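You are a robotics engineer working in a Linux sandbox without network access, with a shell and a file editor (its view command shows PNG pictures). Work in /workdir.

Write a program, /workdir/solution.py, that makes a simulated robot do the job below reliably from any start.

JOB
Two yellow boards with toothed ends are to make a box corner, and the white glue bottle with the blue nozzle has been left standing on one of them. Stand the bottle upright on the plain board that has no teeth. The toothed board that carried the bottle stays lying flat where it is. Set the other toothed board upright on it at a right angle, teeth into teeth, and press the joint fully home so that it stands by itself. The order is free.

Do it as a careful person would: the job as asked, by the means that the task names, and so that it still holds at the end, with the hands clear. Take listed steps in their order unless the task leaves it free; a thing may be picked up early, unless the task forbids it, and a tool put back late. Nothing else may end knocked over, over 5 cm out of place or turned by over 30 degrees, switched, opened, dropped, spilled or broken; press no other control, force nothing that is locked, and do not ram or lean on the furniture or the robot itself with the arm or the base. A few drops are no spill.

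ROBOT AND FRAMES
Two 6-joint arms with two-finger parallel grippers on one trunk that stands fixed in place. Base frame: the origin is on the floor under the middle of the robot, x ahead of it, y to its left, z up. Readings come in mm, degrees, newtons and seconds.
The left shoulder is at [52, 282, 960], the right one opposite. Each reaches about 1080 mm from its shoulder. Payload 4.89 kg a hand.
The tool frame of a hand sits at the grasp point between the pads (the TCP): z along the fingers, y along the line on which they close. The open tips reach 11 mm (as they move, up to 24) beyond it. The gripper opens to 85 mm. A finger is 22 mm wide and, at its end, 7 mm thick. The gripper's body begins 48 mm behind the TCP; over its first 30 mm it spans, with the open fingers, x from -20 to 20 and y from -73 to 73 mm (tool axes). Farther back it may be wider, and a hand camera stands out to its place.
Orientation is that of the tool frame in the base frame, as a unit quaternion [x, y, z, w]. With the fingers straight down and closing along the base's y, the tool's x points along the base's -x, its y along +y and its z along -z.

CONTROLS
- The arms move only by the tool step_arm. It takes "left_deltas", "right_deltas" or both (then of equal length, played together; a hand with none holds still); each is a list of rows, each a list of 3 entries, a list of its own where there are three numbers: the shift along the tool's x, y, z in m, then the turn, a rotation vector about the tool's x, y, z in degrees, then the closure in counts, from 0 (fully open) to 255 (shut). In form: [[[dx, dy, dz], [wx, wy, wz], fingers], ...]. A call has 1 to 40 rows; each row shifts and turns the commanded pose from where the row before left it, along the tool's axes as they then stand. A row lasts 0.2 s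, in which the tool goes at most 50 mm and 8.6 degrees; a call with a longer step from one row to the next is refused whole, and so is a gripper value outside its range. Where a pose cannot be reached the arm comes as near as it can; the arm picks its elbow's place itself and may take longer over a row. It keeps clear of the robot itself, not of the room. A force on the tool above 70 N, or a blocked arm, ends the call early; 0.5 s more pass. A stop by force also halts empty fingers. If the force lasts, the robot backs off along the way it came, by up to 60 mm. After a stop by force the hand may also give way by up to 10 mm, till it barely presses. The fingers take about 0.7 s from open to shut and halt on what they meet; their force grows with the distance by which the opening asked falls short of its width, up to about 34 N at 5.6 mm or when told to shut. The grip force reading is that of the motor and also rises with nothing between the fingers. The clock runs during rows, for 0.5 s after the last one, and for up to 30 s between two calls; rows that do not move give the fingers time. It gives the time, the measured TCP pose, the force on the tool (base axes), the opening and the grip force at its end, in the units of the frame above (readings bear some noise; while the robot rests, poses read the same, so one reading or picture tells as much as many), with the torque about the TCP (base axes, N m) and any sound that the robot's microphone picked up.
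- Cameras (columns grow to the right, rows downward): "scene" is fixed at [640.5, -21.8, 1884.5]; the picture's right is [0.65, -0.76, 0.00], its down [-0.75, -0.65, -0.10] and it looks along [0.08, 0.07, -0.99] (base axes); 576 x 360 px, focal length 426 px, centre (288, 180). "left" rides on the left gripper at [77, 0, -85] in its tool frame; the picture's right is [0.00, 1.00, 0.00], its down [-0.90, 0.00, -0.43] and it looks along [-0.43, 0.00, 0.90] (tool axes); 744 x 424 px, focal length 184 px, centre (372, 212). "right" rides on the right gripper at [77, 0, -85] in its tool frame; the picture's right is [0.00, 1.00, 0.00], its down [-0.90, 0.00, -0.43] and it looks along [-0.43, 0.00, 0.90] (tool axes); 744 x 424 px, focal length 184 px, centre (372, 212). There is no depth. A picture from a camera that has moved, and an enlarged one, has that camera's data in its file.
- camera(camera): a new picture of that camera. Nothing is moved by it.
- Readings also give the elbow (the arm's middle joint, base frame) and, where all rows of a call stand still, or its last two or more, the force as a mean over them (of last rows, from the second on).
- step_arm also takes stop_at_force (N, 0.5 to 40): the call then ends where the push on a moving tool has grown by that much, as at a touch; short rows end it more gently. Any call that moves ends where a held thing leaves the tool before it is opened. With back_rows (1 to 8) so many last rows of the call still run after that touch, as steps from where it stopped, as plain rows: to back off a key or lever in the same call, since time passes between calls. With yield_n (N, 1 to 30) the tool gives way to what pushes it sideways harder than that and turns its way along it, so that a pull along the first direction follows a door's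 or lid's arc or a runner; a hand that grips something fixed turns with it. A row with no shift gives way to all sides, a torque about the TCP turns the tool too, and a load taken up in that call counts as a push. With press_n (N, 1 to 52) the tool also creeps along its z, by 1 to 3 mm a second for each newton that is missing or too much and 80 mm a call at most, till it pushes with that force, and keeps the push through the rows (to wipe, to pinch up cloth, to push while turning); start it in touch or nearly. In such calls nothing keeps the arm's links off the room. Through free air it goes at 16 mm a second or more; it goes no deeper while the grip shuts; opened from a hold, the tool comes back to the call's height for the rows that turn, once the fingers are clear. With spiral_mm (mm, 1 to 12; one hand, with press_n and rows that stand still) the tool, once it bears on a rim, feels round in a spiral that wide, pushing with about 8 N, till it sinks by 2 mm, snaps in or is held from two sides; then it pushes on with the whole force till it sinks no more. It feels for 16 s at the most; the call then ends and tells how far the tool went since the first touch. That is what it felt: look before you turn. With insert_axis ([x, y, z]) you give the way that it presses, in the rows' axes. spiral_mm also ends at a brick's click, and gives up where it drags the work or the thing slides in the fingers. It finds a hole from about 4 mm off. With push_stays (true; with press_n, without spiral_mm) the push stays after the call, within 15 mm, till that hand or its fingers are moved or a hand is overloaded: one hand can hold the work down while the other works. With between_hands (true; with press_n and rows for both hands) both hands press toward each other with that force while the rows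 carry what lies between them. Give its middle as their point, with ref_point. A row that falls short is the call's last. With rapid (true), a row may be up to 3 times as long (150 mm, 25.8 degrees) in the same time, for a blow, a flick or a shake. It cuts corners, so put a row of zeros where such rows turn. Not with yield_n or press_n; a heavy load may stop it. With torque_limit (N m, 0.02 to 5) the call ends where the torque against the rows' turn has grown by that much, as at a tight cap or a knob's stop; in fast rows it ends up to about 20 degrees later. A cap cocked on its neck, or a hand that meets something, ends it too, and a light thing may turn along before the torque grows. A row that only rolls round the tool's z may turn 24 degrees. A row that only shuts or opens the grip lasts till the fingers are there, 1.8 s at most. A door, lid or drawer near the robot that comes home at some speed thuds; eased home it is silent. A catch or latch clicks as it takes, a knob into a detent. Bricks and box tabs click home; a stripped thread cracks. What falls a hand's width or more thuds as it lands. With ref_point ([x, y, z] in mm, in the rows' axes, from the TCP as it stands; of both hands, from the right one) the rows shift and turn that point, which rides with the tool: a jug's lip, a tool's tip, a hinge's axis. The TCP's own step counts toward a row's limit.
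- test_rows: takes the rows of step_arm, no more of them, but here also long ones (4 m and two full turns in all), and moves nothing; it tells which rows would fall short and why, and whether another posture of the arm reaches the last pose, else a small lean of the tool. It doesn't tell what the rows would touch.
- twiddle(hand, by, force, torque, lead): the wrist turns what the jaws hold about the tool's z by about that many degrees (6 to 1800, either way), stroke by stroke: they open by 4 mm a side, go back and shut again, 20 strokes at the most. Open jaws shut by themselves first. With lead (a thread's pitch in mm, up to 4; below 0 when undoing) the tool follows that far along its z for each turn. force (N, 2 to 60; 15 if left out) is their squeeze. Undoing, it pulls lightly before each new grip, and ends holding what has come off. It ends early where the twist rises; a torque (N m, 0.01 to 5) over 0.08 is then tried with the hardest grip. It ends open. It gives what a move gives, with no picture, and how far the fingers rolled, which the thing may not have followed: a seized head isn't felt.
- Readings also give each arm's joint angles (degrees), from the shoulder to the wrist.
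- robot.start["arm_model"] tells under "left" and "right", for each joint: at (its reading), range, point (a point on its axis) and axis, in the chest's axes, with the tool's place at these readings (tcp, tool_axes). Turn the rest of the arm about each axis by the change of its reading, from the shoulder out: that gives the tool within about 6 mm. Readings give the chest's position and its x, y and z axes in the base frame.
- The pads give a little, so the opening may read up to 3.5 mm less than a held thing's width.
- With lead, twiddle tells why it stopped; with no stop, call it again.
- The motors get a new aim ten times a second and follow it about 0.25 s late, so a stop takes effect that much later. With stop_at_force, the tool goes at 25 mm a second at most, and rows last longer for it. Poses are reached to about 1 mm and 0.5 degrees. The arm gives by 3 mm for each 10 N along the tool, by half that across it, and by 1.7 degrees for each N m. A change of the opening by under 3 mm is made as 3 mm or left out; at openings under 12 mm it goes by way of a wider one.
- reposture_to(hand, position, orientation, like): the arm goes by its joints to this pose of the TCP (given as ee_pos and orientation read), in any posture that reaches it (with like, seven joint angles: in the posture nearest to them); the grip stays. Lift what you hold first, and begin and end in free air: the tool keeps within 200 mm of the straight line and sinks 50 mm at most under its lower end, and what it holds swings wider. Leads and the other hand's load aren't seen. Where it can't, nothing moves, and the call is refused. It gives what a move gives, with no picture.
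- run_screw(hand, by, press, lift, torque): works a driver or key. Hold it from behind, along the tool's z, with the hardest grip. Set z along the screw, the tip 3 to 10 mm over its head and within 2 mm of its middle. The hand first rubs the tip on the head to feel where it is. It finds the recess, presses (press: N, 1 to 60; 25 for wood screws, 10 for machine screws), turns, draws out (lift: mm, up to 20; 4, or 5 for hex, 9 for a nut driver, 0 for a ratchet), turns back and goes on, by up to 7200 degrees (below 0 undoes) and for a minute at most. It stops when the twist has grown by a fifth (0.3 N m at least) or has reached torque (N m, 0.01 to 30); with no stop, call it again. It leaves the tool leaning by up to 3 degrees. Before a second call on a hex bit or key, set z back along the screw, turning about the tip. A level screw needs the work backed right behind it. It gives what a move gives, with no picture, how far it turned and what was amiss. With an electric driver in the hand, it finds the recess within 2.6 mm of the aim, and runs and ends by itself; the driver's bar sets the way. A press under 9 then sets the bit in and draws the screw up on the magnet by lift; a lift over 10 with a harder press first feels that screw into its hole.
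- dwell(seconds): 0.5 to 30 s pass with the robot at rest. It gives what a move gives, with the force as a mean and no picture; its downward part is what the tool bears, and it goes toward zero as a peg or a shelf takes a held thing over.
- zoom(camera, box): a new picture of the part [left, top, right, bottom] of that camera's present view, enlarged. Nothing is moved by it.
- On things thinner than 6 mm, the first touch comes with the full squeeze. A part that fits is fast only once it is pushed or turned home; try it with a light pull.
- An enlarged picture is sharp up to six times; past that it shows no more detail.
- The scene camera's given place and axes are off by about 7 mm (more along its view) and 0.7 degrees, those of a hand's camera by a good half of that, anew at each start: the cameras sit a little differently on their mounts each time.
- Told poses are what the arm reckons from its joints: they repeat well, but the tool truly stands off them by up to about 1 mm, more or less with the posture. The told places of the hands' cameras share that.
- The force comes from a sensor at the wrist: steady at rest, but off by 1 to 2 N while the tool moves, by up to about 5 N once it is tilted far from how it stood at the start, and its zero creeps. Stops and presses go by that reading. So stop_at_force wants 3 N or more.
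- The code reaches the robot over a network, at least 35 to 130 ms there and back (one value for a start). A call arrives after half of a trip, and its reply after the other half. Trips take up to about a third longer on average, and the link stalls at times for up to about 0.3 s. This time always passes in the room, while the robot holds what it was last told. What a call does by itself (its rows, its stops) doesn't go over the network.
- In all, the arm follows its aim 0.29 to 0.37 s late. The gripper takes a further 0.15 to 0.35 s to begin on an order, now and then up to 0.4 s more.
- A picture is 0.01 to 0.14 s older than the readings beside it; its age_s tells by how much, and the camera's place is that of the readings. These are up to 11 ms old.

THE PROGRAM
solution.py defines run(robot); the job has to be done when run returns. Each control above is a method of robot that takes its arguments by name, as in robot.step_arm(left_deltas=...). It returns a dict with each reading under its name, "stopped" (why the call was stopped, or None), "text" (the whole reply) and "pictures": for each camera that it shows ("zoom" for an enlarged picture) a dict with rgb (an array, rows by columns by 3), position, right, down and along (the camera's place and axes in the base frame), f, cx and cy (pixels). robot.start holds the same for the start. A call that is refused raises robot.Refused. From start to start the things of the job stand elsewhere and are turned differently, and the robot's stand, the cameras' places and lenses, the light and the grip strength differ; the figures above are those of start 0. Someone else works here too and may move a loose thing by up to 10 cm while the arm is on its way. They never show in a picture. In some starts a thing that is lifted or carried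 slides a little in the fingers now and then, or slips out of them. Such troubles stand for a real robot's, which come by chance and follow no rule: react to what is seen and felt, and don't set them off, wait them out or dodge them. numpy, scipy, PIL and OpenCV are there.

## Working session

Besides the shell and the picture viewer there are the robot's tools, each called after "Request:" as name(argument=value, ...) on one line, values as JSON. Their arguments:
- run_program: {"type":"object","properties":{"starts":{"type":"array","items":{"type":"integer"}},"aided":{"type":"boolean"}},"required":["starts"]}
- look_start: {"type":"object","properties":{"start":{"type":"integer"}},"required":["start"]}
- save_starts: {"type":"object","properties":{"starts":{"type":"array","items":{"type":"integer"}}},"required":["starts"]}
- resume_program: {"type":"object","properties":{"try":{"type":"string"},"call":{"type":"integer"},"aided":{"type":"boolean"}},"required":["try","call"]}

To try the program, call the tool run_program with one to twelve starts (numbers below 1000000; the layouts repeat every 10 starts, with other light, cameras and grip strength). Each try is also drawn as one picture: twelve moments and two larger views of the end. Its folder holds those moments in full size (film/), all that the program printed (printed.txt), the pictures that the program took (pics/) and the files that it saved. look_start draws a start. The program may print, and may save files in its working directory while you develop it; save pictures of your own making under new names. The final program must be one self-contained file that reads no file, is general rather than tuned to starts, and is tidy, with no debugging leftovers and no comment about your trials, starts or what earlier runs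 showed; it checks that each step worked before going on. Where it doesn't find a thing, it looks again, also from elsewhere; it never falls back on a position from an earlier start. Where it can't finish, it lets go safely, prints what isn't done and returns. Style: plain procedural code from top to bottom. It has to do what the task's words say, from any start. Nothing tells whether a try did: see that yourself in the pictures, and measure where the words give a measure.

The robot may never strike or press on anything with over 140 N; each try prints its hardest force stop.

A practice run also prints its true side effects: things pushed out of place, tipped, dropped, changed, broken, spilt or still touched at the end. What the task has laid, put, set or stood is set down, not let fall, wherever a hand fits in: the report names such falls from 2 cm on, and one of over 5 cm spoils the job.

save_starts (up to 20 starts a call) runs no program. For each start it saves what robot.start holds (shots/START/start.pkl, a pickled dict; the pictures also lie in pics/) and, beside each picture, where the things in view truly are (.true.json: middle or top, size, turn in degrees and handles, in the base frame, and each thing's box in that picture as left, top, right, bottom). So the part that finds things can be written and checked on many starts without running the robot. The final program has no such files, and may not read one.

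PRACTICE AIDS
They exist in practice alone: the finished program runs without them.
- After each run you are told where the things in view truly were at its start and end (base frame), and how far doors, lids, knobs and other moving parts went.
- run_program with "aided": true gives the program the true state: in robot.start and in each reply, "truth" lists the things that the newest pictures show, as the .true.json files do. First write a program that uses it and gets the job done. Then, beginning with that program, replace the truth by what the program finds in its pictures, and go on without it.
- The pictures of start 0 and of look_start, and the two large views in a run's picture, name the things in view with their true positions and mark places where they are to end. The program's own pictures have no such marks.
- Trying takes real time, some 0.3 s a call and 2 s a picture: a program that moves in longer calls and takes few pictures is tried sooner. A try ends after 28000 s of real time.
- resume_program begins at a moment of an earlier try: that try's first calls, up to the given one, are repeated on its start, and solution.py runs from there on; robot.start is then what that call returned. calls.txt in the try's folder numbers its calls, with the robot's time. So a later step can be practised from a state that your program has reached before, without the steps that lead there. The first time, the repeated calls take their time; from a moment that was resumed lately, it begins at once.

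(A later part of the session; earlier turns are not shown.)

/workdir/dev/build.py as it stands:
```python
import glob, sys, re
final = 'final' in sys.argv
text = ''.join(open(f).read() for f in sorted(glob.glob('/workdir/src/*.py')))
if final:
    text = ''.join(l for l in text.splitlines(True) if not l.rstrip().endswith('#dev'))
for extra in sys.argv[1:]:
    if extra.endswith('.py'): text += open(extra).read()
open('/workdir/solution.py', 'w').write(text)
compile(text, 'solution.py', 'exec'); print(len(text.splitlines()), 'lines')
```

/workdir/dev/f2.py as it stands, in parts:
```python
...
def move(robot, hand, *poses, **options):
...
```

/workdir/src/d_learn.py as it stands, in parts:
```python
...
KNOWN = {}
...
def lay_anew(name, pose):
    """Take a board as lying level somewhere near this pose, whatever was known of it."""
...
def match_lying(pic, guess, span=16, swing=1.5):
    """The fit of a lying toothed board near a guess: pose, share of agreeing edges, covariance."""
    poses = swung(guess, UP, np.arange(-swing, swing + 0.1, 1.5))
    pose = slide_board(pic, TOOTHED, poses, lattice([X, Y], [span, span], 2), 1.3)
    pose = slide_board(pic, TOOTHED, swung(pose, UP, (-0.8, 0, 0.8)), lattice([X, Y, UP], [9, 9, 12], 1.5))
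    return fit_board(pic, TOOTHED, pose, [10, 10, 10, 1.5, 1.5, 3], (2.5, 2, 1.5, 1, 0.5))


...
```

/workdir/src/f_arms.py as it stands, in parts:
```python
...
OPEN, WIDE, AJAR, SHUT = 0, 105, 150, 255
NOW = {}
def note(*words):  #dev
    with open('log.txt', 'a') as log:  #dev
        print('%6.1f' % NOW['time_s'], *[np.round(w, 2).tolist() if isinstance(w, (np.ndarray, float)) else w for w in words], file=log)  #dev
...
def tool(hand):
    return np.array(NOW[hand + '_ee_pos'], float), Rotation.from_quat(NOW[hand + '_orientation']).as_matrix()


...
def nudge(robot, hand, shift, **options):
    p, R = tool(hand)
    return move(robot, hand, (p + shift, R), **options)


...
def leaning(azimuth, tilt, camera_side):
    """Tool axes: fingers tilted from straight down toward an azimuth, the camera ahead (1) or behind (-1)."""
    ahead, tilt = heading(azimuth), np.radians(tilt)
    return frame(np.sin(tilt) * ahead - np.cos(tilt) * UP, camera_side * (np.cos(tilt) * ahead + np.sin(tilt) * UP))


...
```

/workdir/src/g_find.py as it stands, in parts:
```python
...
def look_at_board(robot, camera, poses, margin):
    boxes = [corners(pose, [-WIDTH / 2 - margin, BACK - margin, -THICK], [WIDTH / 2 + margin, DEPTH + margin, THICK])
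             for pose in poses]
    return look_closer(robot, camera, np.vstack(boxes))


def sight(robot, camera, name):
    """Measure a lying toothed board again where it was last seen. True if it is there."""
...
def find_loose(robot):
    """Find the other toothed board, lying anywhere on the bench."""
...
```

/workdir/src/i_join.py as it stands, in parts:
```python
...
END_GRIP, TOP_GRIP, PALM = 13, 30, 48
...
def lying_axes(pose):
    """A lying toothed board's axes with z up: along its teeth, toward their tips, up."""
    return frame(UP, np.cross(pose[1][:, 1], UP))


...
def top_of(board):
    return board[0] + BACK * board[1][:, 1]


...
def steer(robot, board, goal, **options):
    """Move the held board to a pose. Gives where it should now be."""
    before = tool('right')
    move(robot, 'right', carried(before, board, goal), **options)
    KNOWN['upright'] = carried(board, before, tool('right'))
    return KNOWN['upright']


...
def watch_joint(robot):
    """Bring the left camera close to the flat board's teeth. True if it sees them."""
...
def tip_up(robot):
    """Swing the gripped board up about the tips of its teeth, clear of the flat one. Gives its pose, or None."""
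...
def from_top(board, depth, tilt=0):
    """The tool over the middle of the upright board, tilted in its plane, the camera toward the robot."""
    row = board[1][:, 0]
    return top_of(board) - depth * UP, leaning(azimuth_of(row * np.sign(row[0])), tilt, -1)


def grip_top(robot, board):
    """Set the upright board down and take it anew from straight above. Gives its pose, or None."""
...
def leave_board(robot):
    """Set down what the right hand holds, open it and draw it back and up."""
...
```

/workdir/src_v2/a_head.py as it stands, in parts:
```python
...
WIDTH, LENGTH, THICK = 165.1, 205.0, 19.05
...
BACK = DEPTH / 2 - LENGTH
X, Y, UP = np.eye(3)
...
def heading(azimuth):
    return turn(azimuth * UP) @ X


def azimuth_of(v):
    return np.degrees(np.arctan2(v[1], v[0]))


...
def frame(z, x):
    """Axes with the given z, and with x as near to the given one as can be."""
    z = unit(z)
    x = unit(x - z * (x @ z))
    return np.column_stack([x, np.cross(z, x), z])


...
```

```bash
cd /workdir && cat src/i_join.py src/j_run.py
```

```text
# ---------------------------------------------------------------- standing the loose board up

# Places of the upright board's teeth in the joint's axes (along the row, outward, up), from home.
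BESIDE, OVER = np.array([0, 33, 0.0]), np.array([-0.1, 3, DEPTH + 2])
END_GRIP, TOP_GRIP, PALM = 13, 30, 48
HIGH_WATCH, LOW_WATCH = (170, 340), (78, 150)


def lying_axes(pose):
    """A lying toothed board's axes with z up: along its teeth, toward their tips, up."""
    return frame(UP, np.cross(pose[1][:, 1], UP))


def joint_axes(flat):
    """Along the flat board's row of teeth, toward their tips, and across its upper face."""
    return flat[1] * [1, 1, np.sign(flat[1][2, 2])]


def mated(flat, offset):
    """The pose of the upright board, teeth down and fit to mesh, at this offset from home."""
    row, _, up = joint_axes(flat).T
    return flat[0] + joint_axes(flat) @ offset, np.column_stack([-row, -up, np.cross(row, up)])


def offset_of(board, flat):
    return (board[0] - flat[0]) @ joint_axes(flat)


def top_of(board):
    return board[0] + BACK * board[1][:, 1]


def grip_depth(board):
    return (tool('right')[0] - top_of(board)) @ board[1][:, 1]


def steer(robot, board, goal, **options):
    """Move the held board to a pose. Gives where it should now be."""
    before = tool('right')
    move(robot, 'right', carried(before, board, goal), **options)
    KNOWN['upright'] = carried(board, before, tool('right'))
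    return KNOWN['upright']


def watching(back, height):
    """A pose of the left hand over the flat board, facing its teeth."""
    out = lying_axes(KNOWN['flat'])[:, 1]
    return KNOWN['flat'][0] - back * out + height * UP, leaning(azimuth_of(out), 35, -1)


def watch_joint(robot):
    """Bring the left camera close to the flat board's teeth. True if it sees them."""
    move(robot, 'left', watching(*HIGH_WATCH))
    last = KNOWN['flat'][0]
    if not (sight(robot, 'left', 'flat')
            or search(robot, 'flat', look(robot, 'left'), board_top(), lambda pose: np.linalg.norm(pose[0] - last) < 125)):
        return False
    move(robot, 'left', watching(*LOW_WATCH))
    return sight(robot, 'left', 'flat')


def match_upright(pic, guess, spans, least=0.65):
    """The upright board near a guess, or None. It may have slid down and twisted in the fingers.

    Every height is tried by itself, since rows of teeth also fit fairly well at wrong heights.
    """
    others = [(TOOTHED, KNOWN['flat'])]
    row, _, across = guess[1].T
    best, best_merit, best_share = None, 0, 0
    for twists, span in (((-1, 0, 1), spans[0]), (np.arange(-18, 19, 1.5), max(spans[0], 36))):
        shifts = lattice([row, across, UP], [span, spans[1], 1.5], 1.5)
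        for drop in np.arange(-3, max(0, offset_of(guess, KNOWN['flat'])[2]) + 2, 3):
            pose = slide_board(pic, TOOTHED, swung((guess[0] - drop * UP, guess[1]), across, twists), shifts, 1.0, others)
            pose, share, _ = fit_board(pic, TOOTHED, pose, [3, 3, 3, 0.4, 1, 0.7], (1.5, 1, 0.5, 0.3), others)
            merit = len(lone_edges(pic, TOOTHED, pose, others)[0]) * (share - 0.5)
            if merit > best_merit:
                best, best_merit, best_share = pose, merit, share
        if best_share > 0.75:
            break
    if best:  #dev
        note('upright', offset_of(guess, KNOWN['flat']), '->', offset_of(best, KNOWN['flat']), turn_of(best[1] @ mated(KNOWN['flat'], OVER)[1].T), best_share, float(best_merit), 'depth', float(grip_depth(best)))  #dev
    if best_share < least:
        return None
    KNOWN['upright'] = best
    return best


def see_upright(robot, guess, spans=(30, 3)):
    """The upright board as the left camera sees it whole, or None. spans: how far along and across it may be."""
    return match_upright(look_at_board(robot, 'left', [guess], spans[0]), guess, spans)


def grip_lying(robot):
    """Take the loose board by the plain end, which juts out over the bench's edge. True if it is held."""
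    side_grip = frame([1, 1, 0], np.array([-1, 1, 0]))
    stations = [([-20, 70, 150], frame([0.26, 0, -0.97], heading(-110))),
                ([-60, -60, 170], frame([1, 0, -1], np.array([-1, 0, -1]))),
                ([-20, -70, 120], side_grip), ([0, -45, 0], side_grip), ([0, 0, 0], side_grip)]
    for offset, R in stations:
        axes = lying_axes(KNOWN['loose'])
        pose = (KNOWN['loose'][0] + axes @ (offset + (BACK + END_GRIP) * Y), axes @ R)
        if offset[2] > 0:
            move(robot, 'right', pose, grip=WIDE, swing=6)
            done = sight(robot, 'right', 'loose')
        else:
            done = move(robot, 'right', pose, pace=25 if offset[1] else 5, stop_at_force=5)
        if not done:
            return False
    pose, share, _ = match_lying(look_at_board(robot, 'left', [KNOWN['loose']], 12), KNOWN['loose'])
    note('leftview', pose[0] - KNOWN['loose'][0], share)  #dev
    unmoved = share > 0.55 and np.linalg.norm(level(pose[0] - KNOWN['loose'][0])) < 10
    fit_to_mesh = KNOWN['loose'][1][:, 0] @ mated(KNOWN['flat'], BESIDE)[1][:, 0] > 0
    return unmoved and fit_to_mesh and shut_on_board(robot)


def shut_on_board(robot):
    fingers(robot, 'right', SHUT)
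    return abs(opening('right') - THICK) < 4


def tip_up(robot):
    """Swing the gripped board up about the tips of its teeth, clear of the flat one. Gives its pose, or None."""
    lying, grip = KNOWN['loose'], tool('right')
    side, ahead, _ = lying_axes(lying).T
    pivot = lying[0] + DEPTH / 2 * ahead - THICK / 2 * UP
    draw = max(10, BESIDE[1] - offset_of((pivot + THICK / 2 * ahead, None), KNOWN['flat'])[1])
    poses = []
    for angle in range(0, 91, 5):
        Q, lift = turn(-angle * side), 1 + 3 * np.sin(np.radians(angle))
        poses.append((pivot + lift * UP - draw * min(1, angle / 30) * ahead + Q @ (grip[0] - pivot), Q @ grip[1]))
    KNOWN['upright'] = carried(lying, grip, poses[-1])
    move(robot, 'right', *poses)
    board = carried(lying, grip, tool('right'))
    angle = np.linalg.norm(turn_of(board[1] @ lying[1].T))
    if angle < 86 and opening('right') > 12:
        move(robot, 'right', *poses[int(angle // 5)::-1])
    return board if angle >= 86 else None


def bring_beside(robot, board):
    """Carry the upright board just over the bench to its place beside the joint. Gives its pose, or None."""
    goal = mated(KNOWN['flat'], BESIDE + 4 * UP)
    for _ in range(12):
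        board = see_upright(robot, board, (45, 6))
        if board is None or opening('right') < 12:
            return None
        way = goal[0] - board[0]
        distance = np.linalg.norm(level(way))
        if distance < 8:
            return board
        step = level(way) / np.ceil(distance / 70) + way[2] * UP * (grip_depth(board) > 7)
        board = steer(robot, board, (board[0] + step, goal[1]), pace=12)
    return None


def from_top(board, depth, tilt=0):
    """The tool over the middle of the upright board, tilted in its plane, the camera toward the robot."""
    row = board[1][:, 0]
    return top_of(board) - depth * UP, leaning(azimuth_of(row * np.sign(row[0])), tilt, -1)


def grip_top(robot, board):
    """Set the upright board down and take it anew from straight above. Gives its pose, or None."""
    upright = (board[0], frame(level(board[1][:, 2]), level(board[1][:, 0])))
    if board[1][2, 1] > -np.cos(np.radians(1.5)):
        board = steer(robot, board, upright, pace=8, swing=3)
    before = tool('right')
    set_down(robot, 'right')
    board = carried(board, before, tool('right'))
    fingers(robot, 'right', AJAR)
    board = see_upright(robot, board)
    if board is None:
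        return None
    (p, R), (goal, down) = tool('right'), from_top(board, TOP_GRIP)
    move(robot, 'right', (p, down), (goal - R[:, 1] * ((goal - p) @ R[:, 1]), down), pace=8, swing=6)
    return see_upright(robot, board) if shut_on_board(robot) else None


def take_lying(robot):
    """Find the lying loose board and stand it beside the joint, held from above. Gives its pose, or None."""
    if not (find_loose(robot) and watch_joint(robot) and grip_lying(robot)):
        return None
    board = tip_up(robot)
    board = board and bring_beside(robot, board)
    return board and grip_top(robot, board)


def find_standing(robot):
    """The loose board, if it stands near where it was last upright, or None."""
    if 'upright' not in KNOWN:
        return None
    guess = mated(KNOWN['flat'], level(offset_of(KNOWN['upright'], KNOWN['flat'])) + OVER[2] * UP)
    return match_upright(look_at_board(robot, 'left', [guess], 75), guess, (75, 33), least=0.73)


def take_standing(robot, board):
    """Take the standing board again, and bring it to the joint if it isn't there. Gives its pose, or None."""
    near = np.linalg.norm(level(offset_of(board, KNOWN['flat']))) < 50
    goal, R = from_top(board, TOP_GRIP) if near else from_top(board, END_GRIP + 3, 45)
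    move(robot, 'right', (goal + 110 * UP, R), grip=OPEN)
    if not (move(robot, 'right', (goal, R), pace=5, stop_at_force=3) and shut_on_board(robot)):
        return None
    if near:
        return see_joint(robot, board)
    board = bring_beside(robot, steer(robot, board, (board[0] + 4 * UP, board[1])))
    return board and grip_top(robot, board)


# ---------------------------------------------------------------- making the joint

def see_joint(robot, guess):
    """Measure both boards in one close picture of the teeth. Gives the upright one's pose, or None."""
    flat = KNOWN['flat']
    marks = np.array([(-84, -35, 45), (84, -35, 45), (0, -90, 10), (0, 15, 48)])
    pic = look_closer(robot, 'left', flat[0] + marks @ joint_axes(flat).T)
    board = match_upright(pic, guess, (5, 3)) or see_upright(robot, guess)
    if board is None:
        return None
    others = [(TOOTHED, board)]
    for span in (0, 20):
        flat = slide_board(pic, TOOTHED, swung(KNOWN['flat'], UP, np.arange(-span, span + 1, 4) / 4),
                           lattice([X, Y], [span, span], 1), 1.0, others)
        flat, share, _ = fit_board(pic, TOOTHED, flat, [2, 2, 0.5, 0.1, 0.1, 0.5], others=others)
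        note('joint', offset_of(board, flat), 'flat', flat[0], share)  #dev
        if share > 0.65:
            KNOWN['flat'] = flat
            return board
    return None


def mesh_teeth(robot, board):
    """Bring the held board's teeth over the gaps and let them sink in. Gives its pose, or None."""
    misses = 0
    for _ in range(40):
        flat = KNOWN['flat']
        offset, aim = offset_of(board, flat), OVER + X * (0, 0.25, -0.25)[misses % 3]
        skew = np.linalg.norm(turn_of(mated(flat, aim)[1] @ board[1].T))
        if offset[2] < DEPTH - 1.5 and offset[1] < 10 and skew < 2:
            return board
        if grip_depth(board) < 16:
            board = grip_top(robot, board)
        elif offset[2] < DEPTH + 1:
            board = steer(robot, board, (board[0] + (DEPTH + 4 - offset[2]) * UP, board[1]), pace=8)
        elif skew < 0.7 and (np.abs(offset - aim) < [0.3, 1, 1]).all():
            board = steer(robot, board, (board[0] - 5 * UP, board[1]), pace=1, rest=2)
            misses += 1
        else:
            far = np.linalg.norm(offset - aim) > 10
            goal = mated(flat, aim + 2 * far * UP)
            board = steer(robot, board, (goal[0], goal[1] if skew > 0.5 else board[1]), pace=4, rest=2,
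                          **({'stop_at_force': 6} if far else {}))
        board = board and see_joint(robot, board)
        if board is None or opening('right') < 12:
            return None
    return None


def seat(robot, board):
    """Sink the meshed board halfway, then slide it in to the roots of the other's teeth. Gives its pose, or None."""
    for _ in range(5):
        _, outward, height = offset_of(board, KNOWN['flat'])
        if height < 11 and outward < 1:
            return board
        shift = (9 - height) * UP if height >= 11 else (-0.2 - outward) * joint_axes(KNOWN['flat'])[:, 1]
        board = see_joint(robot, steer(robot, board, (board[0] + shift, board[1]), pace=1.5, stop_at_force=12))
        if board is None:
            return None
    return board


def press_with_palm(robot, force):
    """Open the fingers around the meshed board, press on its top with the palm and come away."""
    home = mated(KNOWN['flat'], np.zeros(3))
    fingers(robot, 'right', WIDE)
    move(robot, 'right', from_top(home, PALM - 14), pace=15, stop_at_force=10)
    move(robot, 'right', from_top(home, PALM + 26), pace=2, stop_at_force=force)
    move(robot, 'right', from_top(home, -35), pace=20)


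def joint_is_home(robot):
    """Whether the joint has snapped in, and the board stands square and at the bottom of the gaps."""
    board = see_joint(robot, mated(KNOWN['flat'], 9 * UP))
    return (board is not None and NOW['snapped'] and (np.abs(offset_of(board, KNOWN['flat'])) < 2.5).all()
            and abs(board[1][2, 1]) > np.cos(np.radians(2)))


def press_home(robot):
    """Press the seated board in with the fingers, then home with the palm. True if it then stands there."""
    nudge(robot, 'right', -24 * UP, pace=1.5, stop_at_force=28)
    for force in (36, 40, 40):
        press_with_palm(robot, force)
        if joint_is_home(robot):
            return True
    return False


def leave_board(robot):
    """Set down what the right hand holds, open it and draw it back and up."""
    set_down(robot, 'right')
    fingers(robot, 'right', WIDE)
    p, R = tool('right')
    if p[2] < board_top() + 250:
        back = p - 60 * R[:, 2]
        move(robot, 'right', (back, R), (level(back) + (board_top() + 290) * UP, R), pace=25)
    move(robot, 'right', OUTLOOKS['right'][0])


def join_boards(robot):
    """Stand the loose board up and press it into the flat one. True if the joint is made."""
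    for _ in range(6):
        standing = find_standing(robot)
        board = take_standing(robot, standing) if standing else take_lying(robot)
        board = board and mesh_teeth(robot, board)
        board = board and seat(robot, board)
        joined = board is not None and press_home(robot)
        leave_board(robot)
        if joined:
            return True
    return False


# ---------------------------------------------------------------- the job

def run(robot):
    begin(robot)
    move(robot, 'right', OUTLOOKS['right'][0])
    if not find_carrier(robot):
        print('Not done: the bottle and the board under it were not found, so nothing was moved.')
        return
    plain, joined = None, False
    try:
        sight(robot, 'right', 'flat')
        sight(robot, 'scene', 'flat')
        if find_loose(robot):
            sight(robot, 'scene', 'loose')
        plain = move_bottle(robot, None)
        if plain is not None:
            joined = join_boards(robot)
            move(robot, 'left', watching(*HIGH_WATCH))
            plain = move_bottle(robot, plain)
    except robot.Refused as refusal:
        print('Stopped, because a call was refused:', refusal)
        leave_bottle(robot)
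        leave_board(robot)
    if plain is None:
        print('Not done: the bottle is not seen standing on the plain board.')
    if not joined:
        print('Not done: the toothed boards are not joined.')
    note('END', plain is not None, joined)  #dev
```

```bash
cd /workdir && cp -r src src_v3 && cat dev/f2.py && cat dev/scan.py && python3 - <<'E'
import re
p='src/i_join.py'
s=open(p).read()
old=s[s.index("def grip_lying(robot):"):s.index("    pose, share, _ = match_lying(look_at_board(robot, 'left', [KNOWN['loose']], 12)")]
new='''def straight_over(board, tilt=0):
    """Tool axes over a board: fingers down or tilted along its row of teeth, the camera toward the robot."""
    row = board[1][:, 0]
    return leaning(azimuth_of(row * np.sign(row[0])), tilt, -1)


def draw_out(robot, distance):
    """Slide the lying loose board toward its plain end with the fingertips, so that it juts out farther."""
    ahead = lying_axes(KNOWN['loose'])[:, 1]
    spot, R = KNOWN['loose'][0] - 75 * ahead + THICK / 2 * UP, straight_over(KNOWN['loose'])
    move(robot, 'right', (spot + 120 * UP, R), (spot + 25 * UP, R), grip=OPEN)
    nudge(robot, 'right', -21 * UP, pace=3, stop_at_force=4)
    nudge(robot, 'right', -distance * ahead, pace=3, press_n=12)


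def grip_lying(robot):
    """Take the loose board by the plain end, which juts out over the bench's edge. True if it is held."""
    side_grip = frame([1, 1, 0], np.array([-1, 1, 0]))
    stations = [([-20, 70, 150], frame([0.26, 0, -0.97], heading(-110))),
                ([-60, -60, 170], frame([1, 0, -1], np.array([-1, 0, -1]))),
                ([-20, -70, 120], side_grip), ([0, -45, 0], side_grip), ([0, 0, 0], side_grip)]
    for offset, R in stations:
        axes = lying_axes(KNOWN['loose'])
        pose = (KNOWN['loose'][0] + axes @ (offset + (BACK + END_GRIP) * Y), axes @ R)
        if offset[2] > 0:
            move(robot, 'right', pose, grip=WIDE, swing=6)
            if not sight(robot, 'right', 'loose'):
                return False
        elif not move(robot, 'right', pose, pace=25 if offset[1] else 5, stop_at_force=5):
            if NOW['stopped']:
                short = np.linalg.norm(tool('right')[0] - pose[0]) - offset[1]
                leave_board(robot)
                draw_out(robot, min(short, 40) + 12)
            return False
'''
s=s.replace(old,new)
old=s[s.index("def from_top(board, depth, tilt=0):"):s.index("def grip_top(robot, board):")]
new='''def from_top(board, depth, tilt=0):
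    """The tool's pose so far down the middle of the upright board's top."""
    return top_of(board) - depth * UP, straight_over(board, tilt)


'''
s=s.replace(old,new)
s=s.replace('''    if not (find_loose(robot) and watch_joint(robot) and grip_lying(robot)):
        return None
    board = tip_up(robot)
''','''    if not find_loose(robot):
        return None
    KNOWN.pop('upright', None)
    if not (watch_joint(robot) and grip_lying(robot)):
        return None
    board = tip_up(robot)
''')
open(p,'w').write(s)
E
python3 dev/build.py dev/f2.py
```

```text
_count = {}
def _first(name):
    _count[name] = _count.get(name, 0) + 1
    return _count[name]
_move, _mesh = move, mesh_teeth
def move(robot, hand, *poses, **options):
    if len(poses) == 19 and _first('tip') == 1:
        _move(robot, hand, *poses[:7])
        note('FAULT drop in tip up')
        _move(robot, hand, grip=OPEN)
        p, R = tool(hand)
        _move(robot, hand, (p - 45 * R[:, 2], R))
        _move(robot, hand, grip=SHUT)
        return False
    return _move(robot, hand, *poses, **options)
def mesh_teeth(robot, board):
    n = _first('mesh')
    if n == 1:
        board = steer(robot, board, (board[0] + 23 * UP, board[1]))
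        board = steer(robot, board, mated(KNOWN['flat'], OVER + 3 * X))
        note('FAULT on top of teeth'); return None
    return _mesh(robot, board)
import sys,glob,re,numpy as np
for d in sorted(sum([glob.glob('/workdir/runs/'+a+'_*') for a in sys.argv[1:]],[]),key=lambda d:(d.split('/')[-1][:3],int(d.split('start')[1]))):
    try: L=open(d+'/log.txt').read().splitlines()
    except OSError: print(d,'no log'); continue
    num=lambda l:[float(x) for x in re.findall(r'-?\d+\.?\d*',l)]
    sights=[float(l.split()[4]) for l in L if " sight " in l]
    bott=[num(l) for l in L if ' bottle [' in l]
    up=[l for l in L if ' upright ' in l]
    slides=[]
    for l in up[:-1]:
        v=num(l); dz=v[6]-v[3]; dx=v[4]-v[1]
        if abs(dz)>2.5 or abs(dx)>4 or abs(v[8])>1.5: slides.append('%.0fs z%.0f:%+.0f x%+.0f r%+.0f'%(v[0],v[3],dz,dx,v[8]))
    bs=['%.0fs %+.0f'%(b[0],b[3]-a[3]) for a,b in zip(bott,bott[1:]) if b[3]-a[3]<-3.5]
    J=[l for l in L if ' joint ' in l]
    print(d.split('/')[-1],L[-1].split('END')[-1][:14] if 'END' in L[-1] else 'NOEND',L[-1].split()[0],'surv',sum(' survey ' in l for l in L),'srch',sum(' search ' in l for l in L),'sight %.2f'%min(sights,default=0),
      'plain',min([float(l.split()[-1]) for l in L if ' plain ' in l],default=0),'bmis %.2f'%max([b[4] for b in bott if len(b)>4],default=0),bs,
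      'up %.2f'%min([num(l)[10] for l in up],default=0),'nj',len(J),'fl %.2f'%min([float(l.split()[-1]) for l in J],default=0),num(J[-1])[1:4] if J else '',slides,[l.split(':')[1].strip() for l in L if 'heard' in l],
      'stops',[l.split()[0] for l in L if 'stopped' in l and 'as was asked' not in l and 'as much' not in l])
1258 lines
```

Request:
run_program(starts=[55])

```text
start 55: the program ran to its end; ended at 291 s after 170 calls; force stops 0; side effects: none; picture: runs/027_start55/film.png
truly, at the start (base frame, mm): glue bottle middle [710.0, -20.0, 976.0], turned -90.0 degrees; uncut blank middle [745.0, 256.0, 879.0], turned 89.0 degrees; yellow pine side board middle [697.0, -60.0, 879.0], turned -90.0 degrees
truly, at the end (base frame, mm): glue bottle middle [749.0, 256.0, 976.0], turned -74.0 degrees; uncut blank middle [745.0, 256.0, 879.0], turned 89.0 degrees; yellow pine side board middle [698.0, -60.0, 879.0], turned -90.0 degrees; yellow pine end board middle [698.0, -154.0, 973.0], turned -90.0 degrees
```

```bash
cd /workdir && python3 dev/scan.py 027; grep -n "FAULT" runs/027_start55/log.txt; awk '/FAULT drop/{f=1} f{print; n++} n>50{exit}' runs/027_start55/log.txt | cut -c1-260
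```

```text
027_start55  True True 290.7 surv 3 srch 3 sight 0.46 plain 0.85 bmis 0.22 [] up 0.55 nj 7 fl 0.92 [-0.11, 0.51, 0.15] ['105s z21:-23 x-12 r-1'] ['snap'] stops ['183.1']
67:  87.7 FAULT drop in tip up
133: 238.1 FAULT on top of teeth
  87.7 FAULT drop in tip up
  89.4 move right [867.1, -357.6, 975.0] off [-0.3, 0.5, -0.1] [0.3, 0.06, 0.01] F [-4.2, -1.6, 0.1] w 85.1 
  90.7 move right [835.1, -384.8, 991.1] off [-0.25, 0.38, 0.09] [0.03, -0.13, -0.07] F [-4.0, -1.2, -0.3] w 85.1 
  92.4 move right [835.5, -385.3, 990.9] off [0.4, -0.5, -0.2] [-0.0, 0.44, -0.04] F [-3.8, -1.3, 1.7] w 19.8 
  94.8 move right [866.5, -371.0, 880.8] off [-0.2, 0.5, 0.5] [-0.42, -0.18, 0.15] F [-4.5, -1.6, 2.4] w 18.6 
  96.0 move right [866.5, -371.2, 879.2] off [0.0, -0.2, 46.4] [0.33, -0.05, -0.07] F [-4.5, -1.2, 2.6] w 18.6 stopped in row 3 (right hand): the force on the tool changed by as much as was asked; the commanded pose now l
  97.3 move right [866.4, -371.2, 879.2] off [-0.1, 0.0, 0.0] [0.0, 0.0, 0.0] F [-4.3, -1.4, 2.2] w 50.5 
 101.2 move right [824.5, -413.3, 1179.4] off [0.39, 0.46, 0.38] [0.0, 0.0, 0.0] F [-4.2, -1.1, 2.1] w 50.5 
 104.9 move right [620.0, -250.4, 1200.0] off [0.0, -0.4, 0.0] [-0.17, -0.18, -0.27] F [-1.1, 0.1, 0.7] w 50.5 
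 104.9 upright [-168.42, 33.0, 21.05] -> [-180.66, 11.12, -2.21] [-0.0, -1.31, -0.47] 0.55 19.0 depth -133.05
 134.4 move right [620.1, -250.5, 1199.9] off [0.1, -0.5, -0.1] [0.17, 0.4, 0.27] F [-1.2, 0.5, 0.9] w 50.5 
 134.4 sight right loose 0.46 0.46 [879.19, -177.03, 875.27] est [865.9, -188.92, 878.39] 90.11 -1.0 mount [-0.02, -1.9, -1.07, 0.05, -0.38, 0.22]
 134.4 search right loose 0.36 [884.0, -160.0, 879.49] 0.91 [877.02, -159.36, 878.19] 88.54 1.0
 139.0 move left [697.5, 15.8, 1219.2] off [0.15, -0.44, -0.28] [-0.05, -0.08, 0.25] F [1.1, 1.9, -2.9] w 85.1 
 139.0 sight left flat 0.95 0.84 [697.28, -153.99, 879.41] est [697.42, -153.76, 879.52] -89.97 1.0 mount [-0.79, -2.34, -8.38, -0.03, -0.04, 0.14]
 141.8 move left [696.5, -75.5, 1029.8] off [-0.87, 0.26, 0.28] [0.03, 0.0, -0.29] F [1.5, 1.2, -2.5] w 85.1 
 141.8 sight left flat 0.96 0.76 [697.09, -154.21, 879.84] est [697.39, -153.75, 879.58] -89.96 1.0 mount [-0.71, -2.52, -8.47, -0.05, -0.05, 0.13]
 145.5 move right [854.6, -270.6, 1028.8] off [0.68, 0.68, 0.48] [-0.02, -0.21, 0.02] F [-1.2, 0.6, 0.8] w 50.5 
 145.5 sight right loose 0.96 0.96 [877.14, -159.41, 878.47] est [876.95, -159.31, 878.65] 88.5 1.0 mount [0.0, -1.84, -1.08, 0.06, -0.37, 0.22]
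 149.3 move right [810.4, -399.6, 1049.5] off [-0.24, 0.53, 0.85] [0.06, -0.03, 0.16] F [-2.6, 0.8, 1.5] w 50.5 
 149.3 sight right loose 0.85 0.74 [875.64, -159.52, 878.69] est [876.57, -159.24, 878.63] 88.47 1.0 mount [0.18, -1.85, -1.0, 0.06, -0.39, 0.24]
 153.7 move right [850.0, -411.0, 997.6] off [0.18, 0.09, -1.03] [0.14, 0.12, 0.04] F [-4.4, -1.5, 2.7] w 50.5 
 153.7 sight right loose 0.69 0.63 [875.09, -158.87, 878.04] est [876.21, -159.1, 878.46] 88.49 1.0 mount [0.26, -1.94, -0.83, 0.05, -0.38, 0.23]
 159.9 move right [870.2, -387.0, 879.2] off [-0.01, -0.51, 0.74] [0.14, 0.12, 0.02] F [-4.4, -1.9, 2.4] w 50.5 
 162.0 move right [871.2, -365.4, 878.6] off [-0.2, -23.89, 0.14] [-0.2, -0.27, -0.49] F [-4.0, -2.6, 2.0] w 50.9 stopped in row 7 (right hand): the force on the tool changed by as much as was asked; the commanded pose now l
 162.9 move right [871.1, -365.5, 878.6] off [-0.1, -0.1, 0.0] [0.15, -0.06, 0.0] F [-4.3, -2.3, 1.7] w 50.9 
 167.0 move right [828.6, -405.2, 1178.6] off [1.38, 1.22, -0.53] [-0.07, 0.03, 0.18] F [-4.3, -1.2, 1.6] w 50.5 
 170.8 move right [619.7, -250.8, 1200.4] off [-0.3, -0.8, 0.4] [0.05, 0.29, -0.22] F [-1.0, 0.0, 1.1] w 50.5 
 174.3 move right [874.6, -232.8, 913.2] off [0.37, 1.27, 0.22] [-0.35, -0.22, 0.25] F [0.1, 0.2, 0.1] w 85.1 
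 176.3 move right [874.8, -232.7, 899.3] off [0.2, 0.1, 7.1] [0.11, -0.0, 0.0] F [0.1, -0.3, 1.3] w 85.1 stopped in row 7 (right hand): the force on the tool changed by as much as was asked; the commanded pose now l
 179.6 move right [874.5, -267.2, 898.7] off [0.65, 1.38, -0.6] [0.69, -0.12, -0.11] F [-1.2, 5.1, 12.2] w 85.9 
 182.2 move right [875.1, -269.2, 910.4] off [0.6, -2.0, 11.7] [-0.46, -0.22, -0.0] F [-2.4, 1.5, 31.6] w 43.3 
 183.1 move right [873.9, -269.0, 923.2] off [-0.6, 0.19, -255.93] [0.12, 0.23, 0.0] F [0.2, 0.1, -0.4] w 47.9 stopped in row 2 (right hand): the held thing left the tool; the commanded pose is now the measured one
 186.2 move right [620.4, -250.6, 1199.9] off [0.4, -0.6, -0.1] [-0.11, 0.04, -0.02] F [-1.0, 0.4, 0.6] w 50.9 
 187.3 move right [619.8, -249.1, 1199.8] off [-0.2, 0.9, -0.2] [-0.11, 0.04, -0.02] F [-1.3, 0.3, 0.8] w 50.9 
 187.3 sight right loose 0.59 0.36 [880.69, -182.23, 875.03] est [878.34, -182.62, 877.23] 88.23 1.0 mount [0.21, -1.83, -0.78, 0.07, -0.38, 0.23]
 190.1 move left [697.3, 16.3, 1219.7] off [-0.02, -0.02, 0.11] [0.03, 0.0, -0.29] F [0.7, 1.0, -2.3] w 85.1 
 190.1 sight left flat 0.95 0.84 [697.38, -153.95, 879.57] est [697.41, -153.69, 879.61] -89.97 1.0 mount [-0.71, -2.52, -8.56, -0.05, -0.04, 0.12]
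 192.8 move left [697.7, -76.3, 1029.3] off [0.33, -0.61, -0.31] [0.1, 0.07, 0.2] F [1.0, 2.0, -1.7] w 85.1 
 192.8 sight left flat 0.94 0.74 [697.28, -154.33, 879.81] est [697.4, -153.7, 879.64] -89.97 1.0 mount [-0.7, -2.66, -8.63, -0.07, -0.04, 0.12]
 196.7 move right [855.3, -293.6, 1027.5] off [0.43, 0.82, 0.25] [0.04, -0.06, 0.09] F [-0.5, 0.2, 0.5] w 50.9 
 196.7 sight right loose 0.97 0.97 [877.13, -189.63, 878.4] est [877.68, -187.12, 878.66] 88.14 1.0 mount [0.16, -1.58, -0.41, 0.05, -0.43, 0.24]
 200.4 move right [809.4, -428.1, 1048.3] off [-0.44, -0.58, -0.36] [0.29, -0.18, 0.25] F [-1.8, -0.1, 1.4] w 50.9 
 200.4 sight right loose 0.87 0.78 [876.99, -189.35, 878.86] est [877.22, -187.91, 878.8] 88.11 1.0 mount [0.53, -1.68, -0.66, 0.05, -0.47, 0.25]
 204.8 move right [849.1, -440.1, 998.5] off [0.21, -0.51, -0.3] [-0.12, 0.14, -0.22] F [-4.2, -1.2, 1.7] w 50.9 
 204.8 sight right loose 0.91 0.84 [875.75, -189.25, 878.03] est [876.98, -188.23, 878.36] 88.18 1.0 mount [0.41, -2.03, -0.39, 0.03, -0.45, 0.25]
 211.1 move right [869.8, -415.1, 879.2] off [0.06, 0.49, 0.84] [-0.18, -0.01, -0.29] F [-4.2, -1.3, 2.4] w 50.9 
 213.8 move right [871.0, -370.7, 878.5] off [-0.17, -0.08, 0.14] [0.34, -0.24, 0.26] F [-4.2, -1.6, 1.9] w 50.9 
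 213.8 leftview [-1.09, -3.87, 1.52] 0.97
 215.8 move right [870.9, -370.7, 878.9] off [-0.1, 0.0, 0.4] [-0.03, -0.07, -0.07] F [-3.3, -1.0, 1.7] w 18.6 
 220.5 move right [877.8, -185.6, 1063.6] off [1.02, 0.68, -1.33] [-0.06, 0.52, 0.02] F [-2.2, -0.1, -2.5] w 18.6 
```

View /workdir/runs/027_start55/film.png

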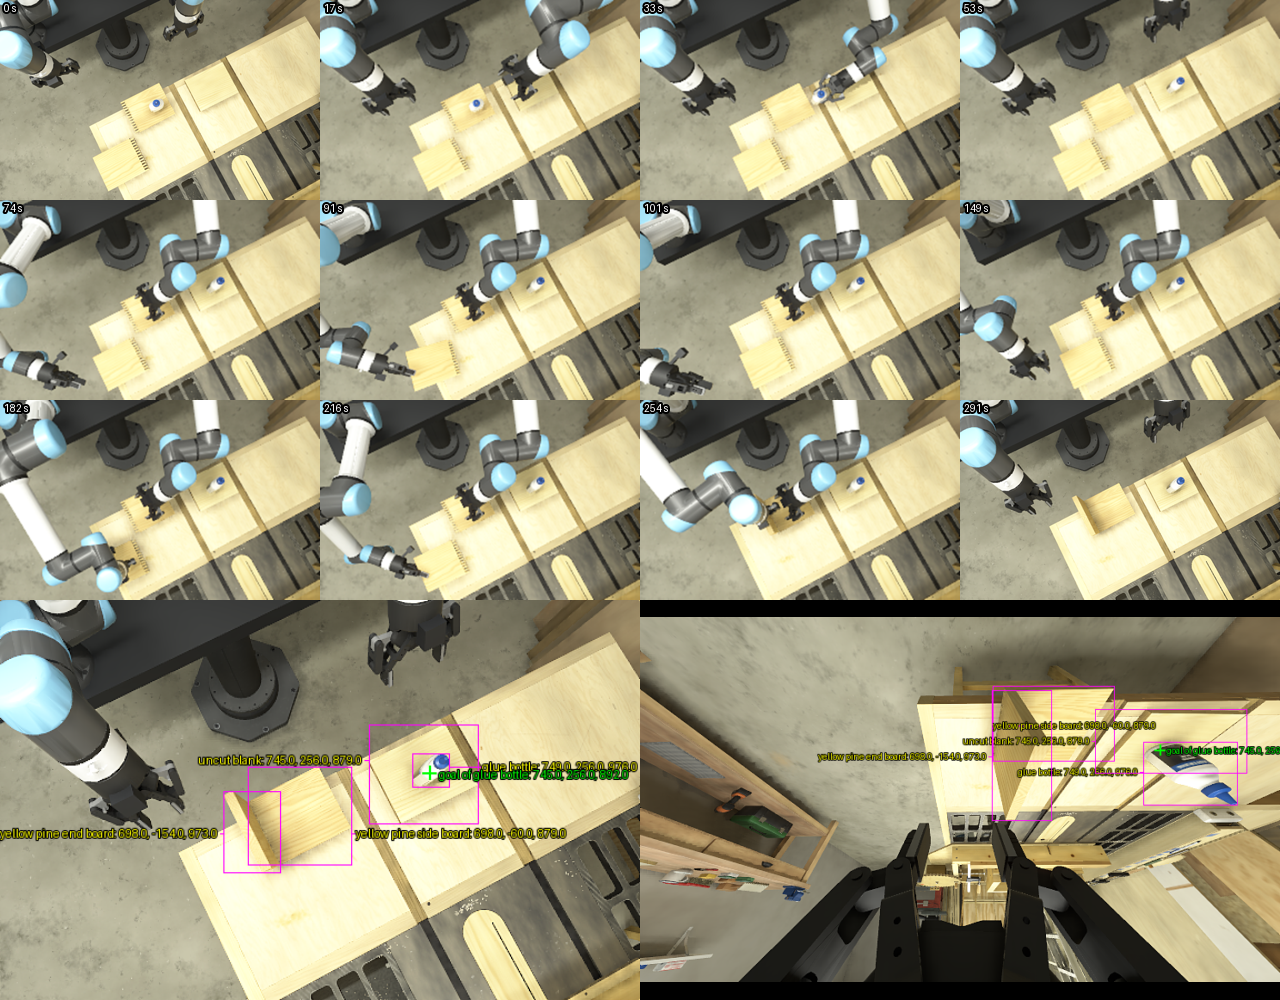

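```bash
cd /workdir && python3 - <<'E'
p='src/i_join.py'
s=open(p).read()
s=s.replace('''    ahead = lying_axes(KNOWN['loose'])[:, 1]
    spot, R = KNOWN['loose'][0] - 75 * ahead + THICK / 2 * UP, straight_over(KNOWN['loose'])
    move(robot, 'right', (spot + 120 * UP, R), (spot + 25 * UP, R), grip=OPEN)
    nudge(robot, 'right', -21 * UP, pace=3, stop_at_force=4)
    nudge(robot, 'right', -distance * ahead, pace=3, press_n=12)
''','''    board = KNOWN['loose']
    ahead, R = lying_axes(board)[:, 1], straight_over(board)
    spot = board[0] - 75 * ahead + THICK / 2 * UP
    move(robot, 'right', (spot + 120 * UP, R), (spot + 25 * UP, R), grip=OPEN)
    nudge(robot, 'right', -21 * UP, pace=3, stop_at_force=4)
    nudge(robot, 'right', -distance * ahead, pace=3, press_n=12)
    nudge(robot, 'right', 50 * UP)
    lay_anew('loose', (board[0] - (distance - 5) * ahead, board[1]))
''')
open(p,'w').write(s)
E
cat > dev/f3.py <<'E'

# fault test: the loose board is pushed 70 mm onto the bench first; later a call is refused while the board is held
_count = {}
def _first(name):
    _count[name] = _count.get(name, 0) + 1
    return _count[name]
_take, _seat = take_lying, mesh_teeth
def take_lying(robot):
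    if _first('take') == 1:
        board = KNOWN['loose']
        ahead, R = lying_axes(board)[:, 1], straight_over(board)
        spot = board[0] - 75 * ahead + THICK / 2 * UP
        move(robot, 'right', (spot + 120 * UP, R), (spot + 25 * UP, R), grip=OPEN)
        nudge(robot, 'right', -21 * UP, pace=3, stop_at_force=4)
        nudge(robot, 'right', 75 * ahead + 25 * X, pace=3, press_n=12)
        nudge(robot, 'right', 150 * UP)
        note('FAULT pushed in')
    return _take(robot)
E
cat > dev/f4.py <<'E'

_mesh = mesh_teeth
def mesh_teeth(robot, board):
    board = steer(robot, board, (board[0] + 20 * UP, board[1]))
    note('FAULT refused')
    robot.step_arm(right_deltas=[[[0.5, 0, 0], [0, 0, 0], 255]])
E
python3 dev/build.py dev/f3.py
```

```text
1255 lines
```

Request:
run_program(starts=[55,52,50])

```text
start 55: the program ran to its end; ended at 288 s after 187 calls; force stops 0; side effects: none; picture: runs/028_start55/film.png
truly, at the start (base frame, mm): glue bottle middle [710.0, -20.0, 976.0], turned -90.0 degrees; uncut blank middle [745.0, 256.0, 879.0], turned 89.0 degrees; yellow pine side board middle [697.0, -60.0, 879.0], turned -90.0 degrees
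truly, at the end (base frame, mm): glue bottle middle [749.0, 256.0, 976.0], turned -74.0 degrees; uncut blank middle [745.0, 256.0, 879.0], turned 89.0 degrees; yellow pine side board middle [698.0, -60.0, 879.0], turned -90.0 degrees; yellow pine end board middle [698.0, -153.0, 973.0], turned -90.0 degrees

start 52: the program ran to its end; ended at 175 s after 136 calls; force stops 0; side effects: none; picture: runs/028_start52/film.png
truly, at the start (base frame, mm): glue bottle middle [760.0, 30.0, 976.0], turned -90.0 degrees; uncut blank middle [809.0, 482.0, 879.0], turned -72.0 degrees; yellow pine side board middle [747.0, -10.0, 879.0], turned -90.0 degrees
truly, at the end (base frame, mm): glue bottle middle [810.0, 482.0, 976.0], turned -57.0 degrees; uncut blank middle [809.0, 482.0, 879.0], turned -72.0 degrees; yellow pine side board middle [748.0, -10.0, 879.0], turned -90.0 degrees; yellow pine end board middle [748.0, -103.0, 973.0], turned -90.0 degrees

start 50: the program ran to its end; ended at 296 s after 180 calls; force stops 0; side effects: none; picture: runs/028_start50/film.png
truly, at the start (base frame, mm): glue bottle middle [710.0, 30.0, 976.0], turned -90.0 degrees; uncut blank middle [760.0, 303.0, 879.0], turned 12.0 degrees; yellow pine side board middle [697.0, -10.0, 879.0], turned -90.0 degrees
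truly, at the end (base frame, mm): glue bottle middle [760.0, 303.0, 976.0], turned -71.0 degrees; uncut blank middle [760.0, 303.0, 879.0], turned 12.0 degrees; yellow pine side board middle [698.0, -10.0, 879.0], turned -90.0 degrees; yellow pine end board middle [698.0, -103.0, 973.0], turned -90.0 degrees
```

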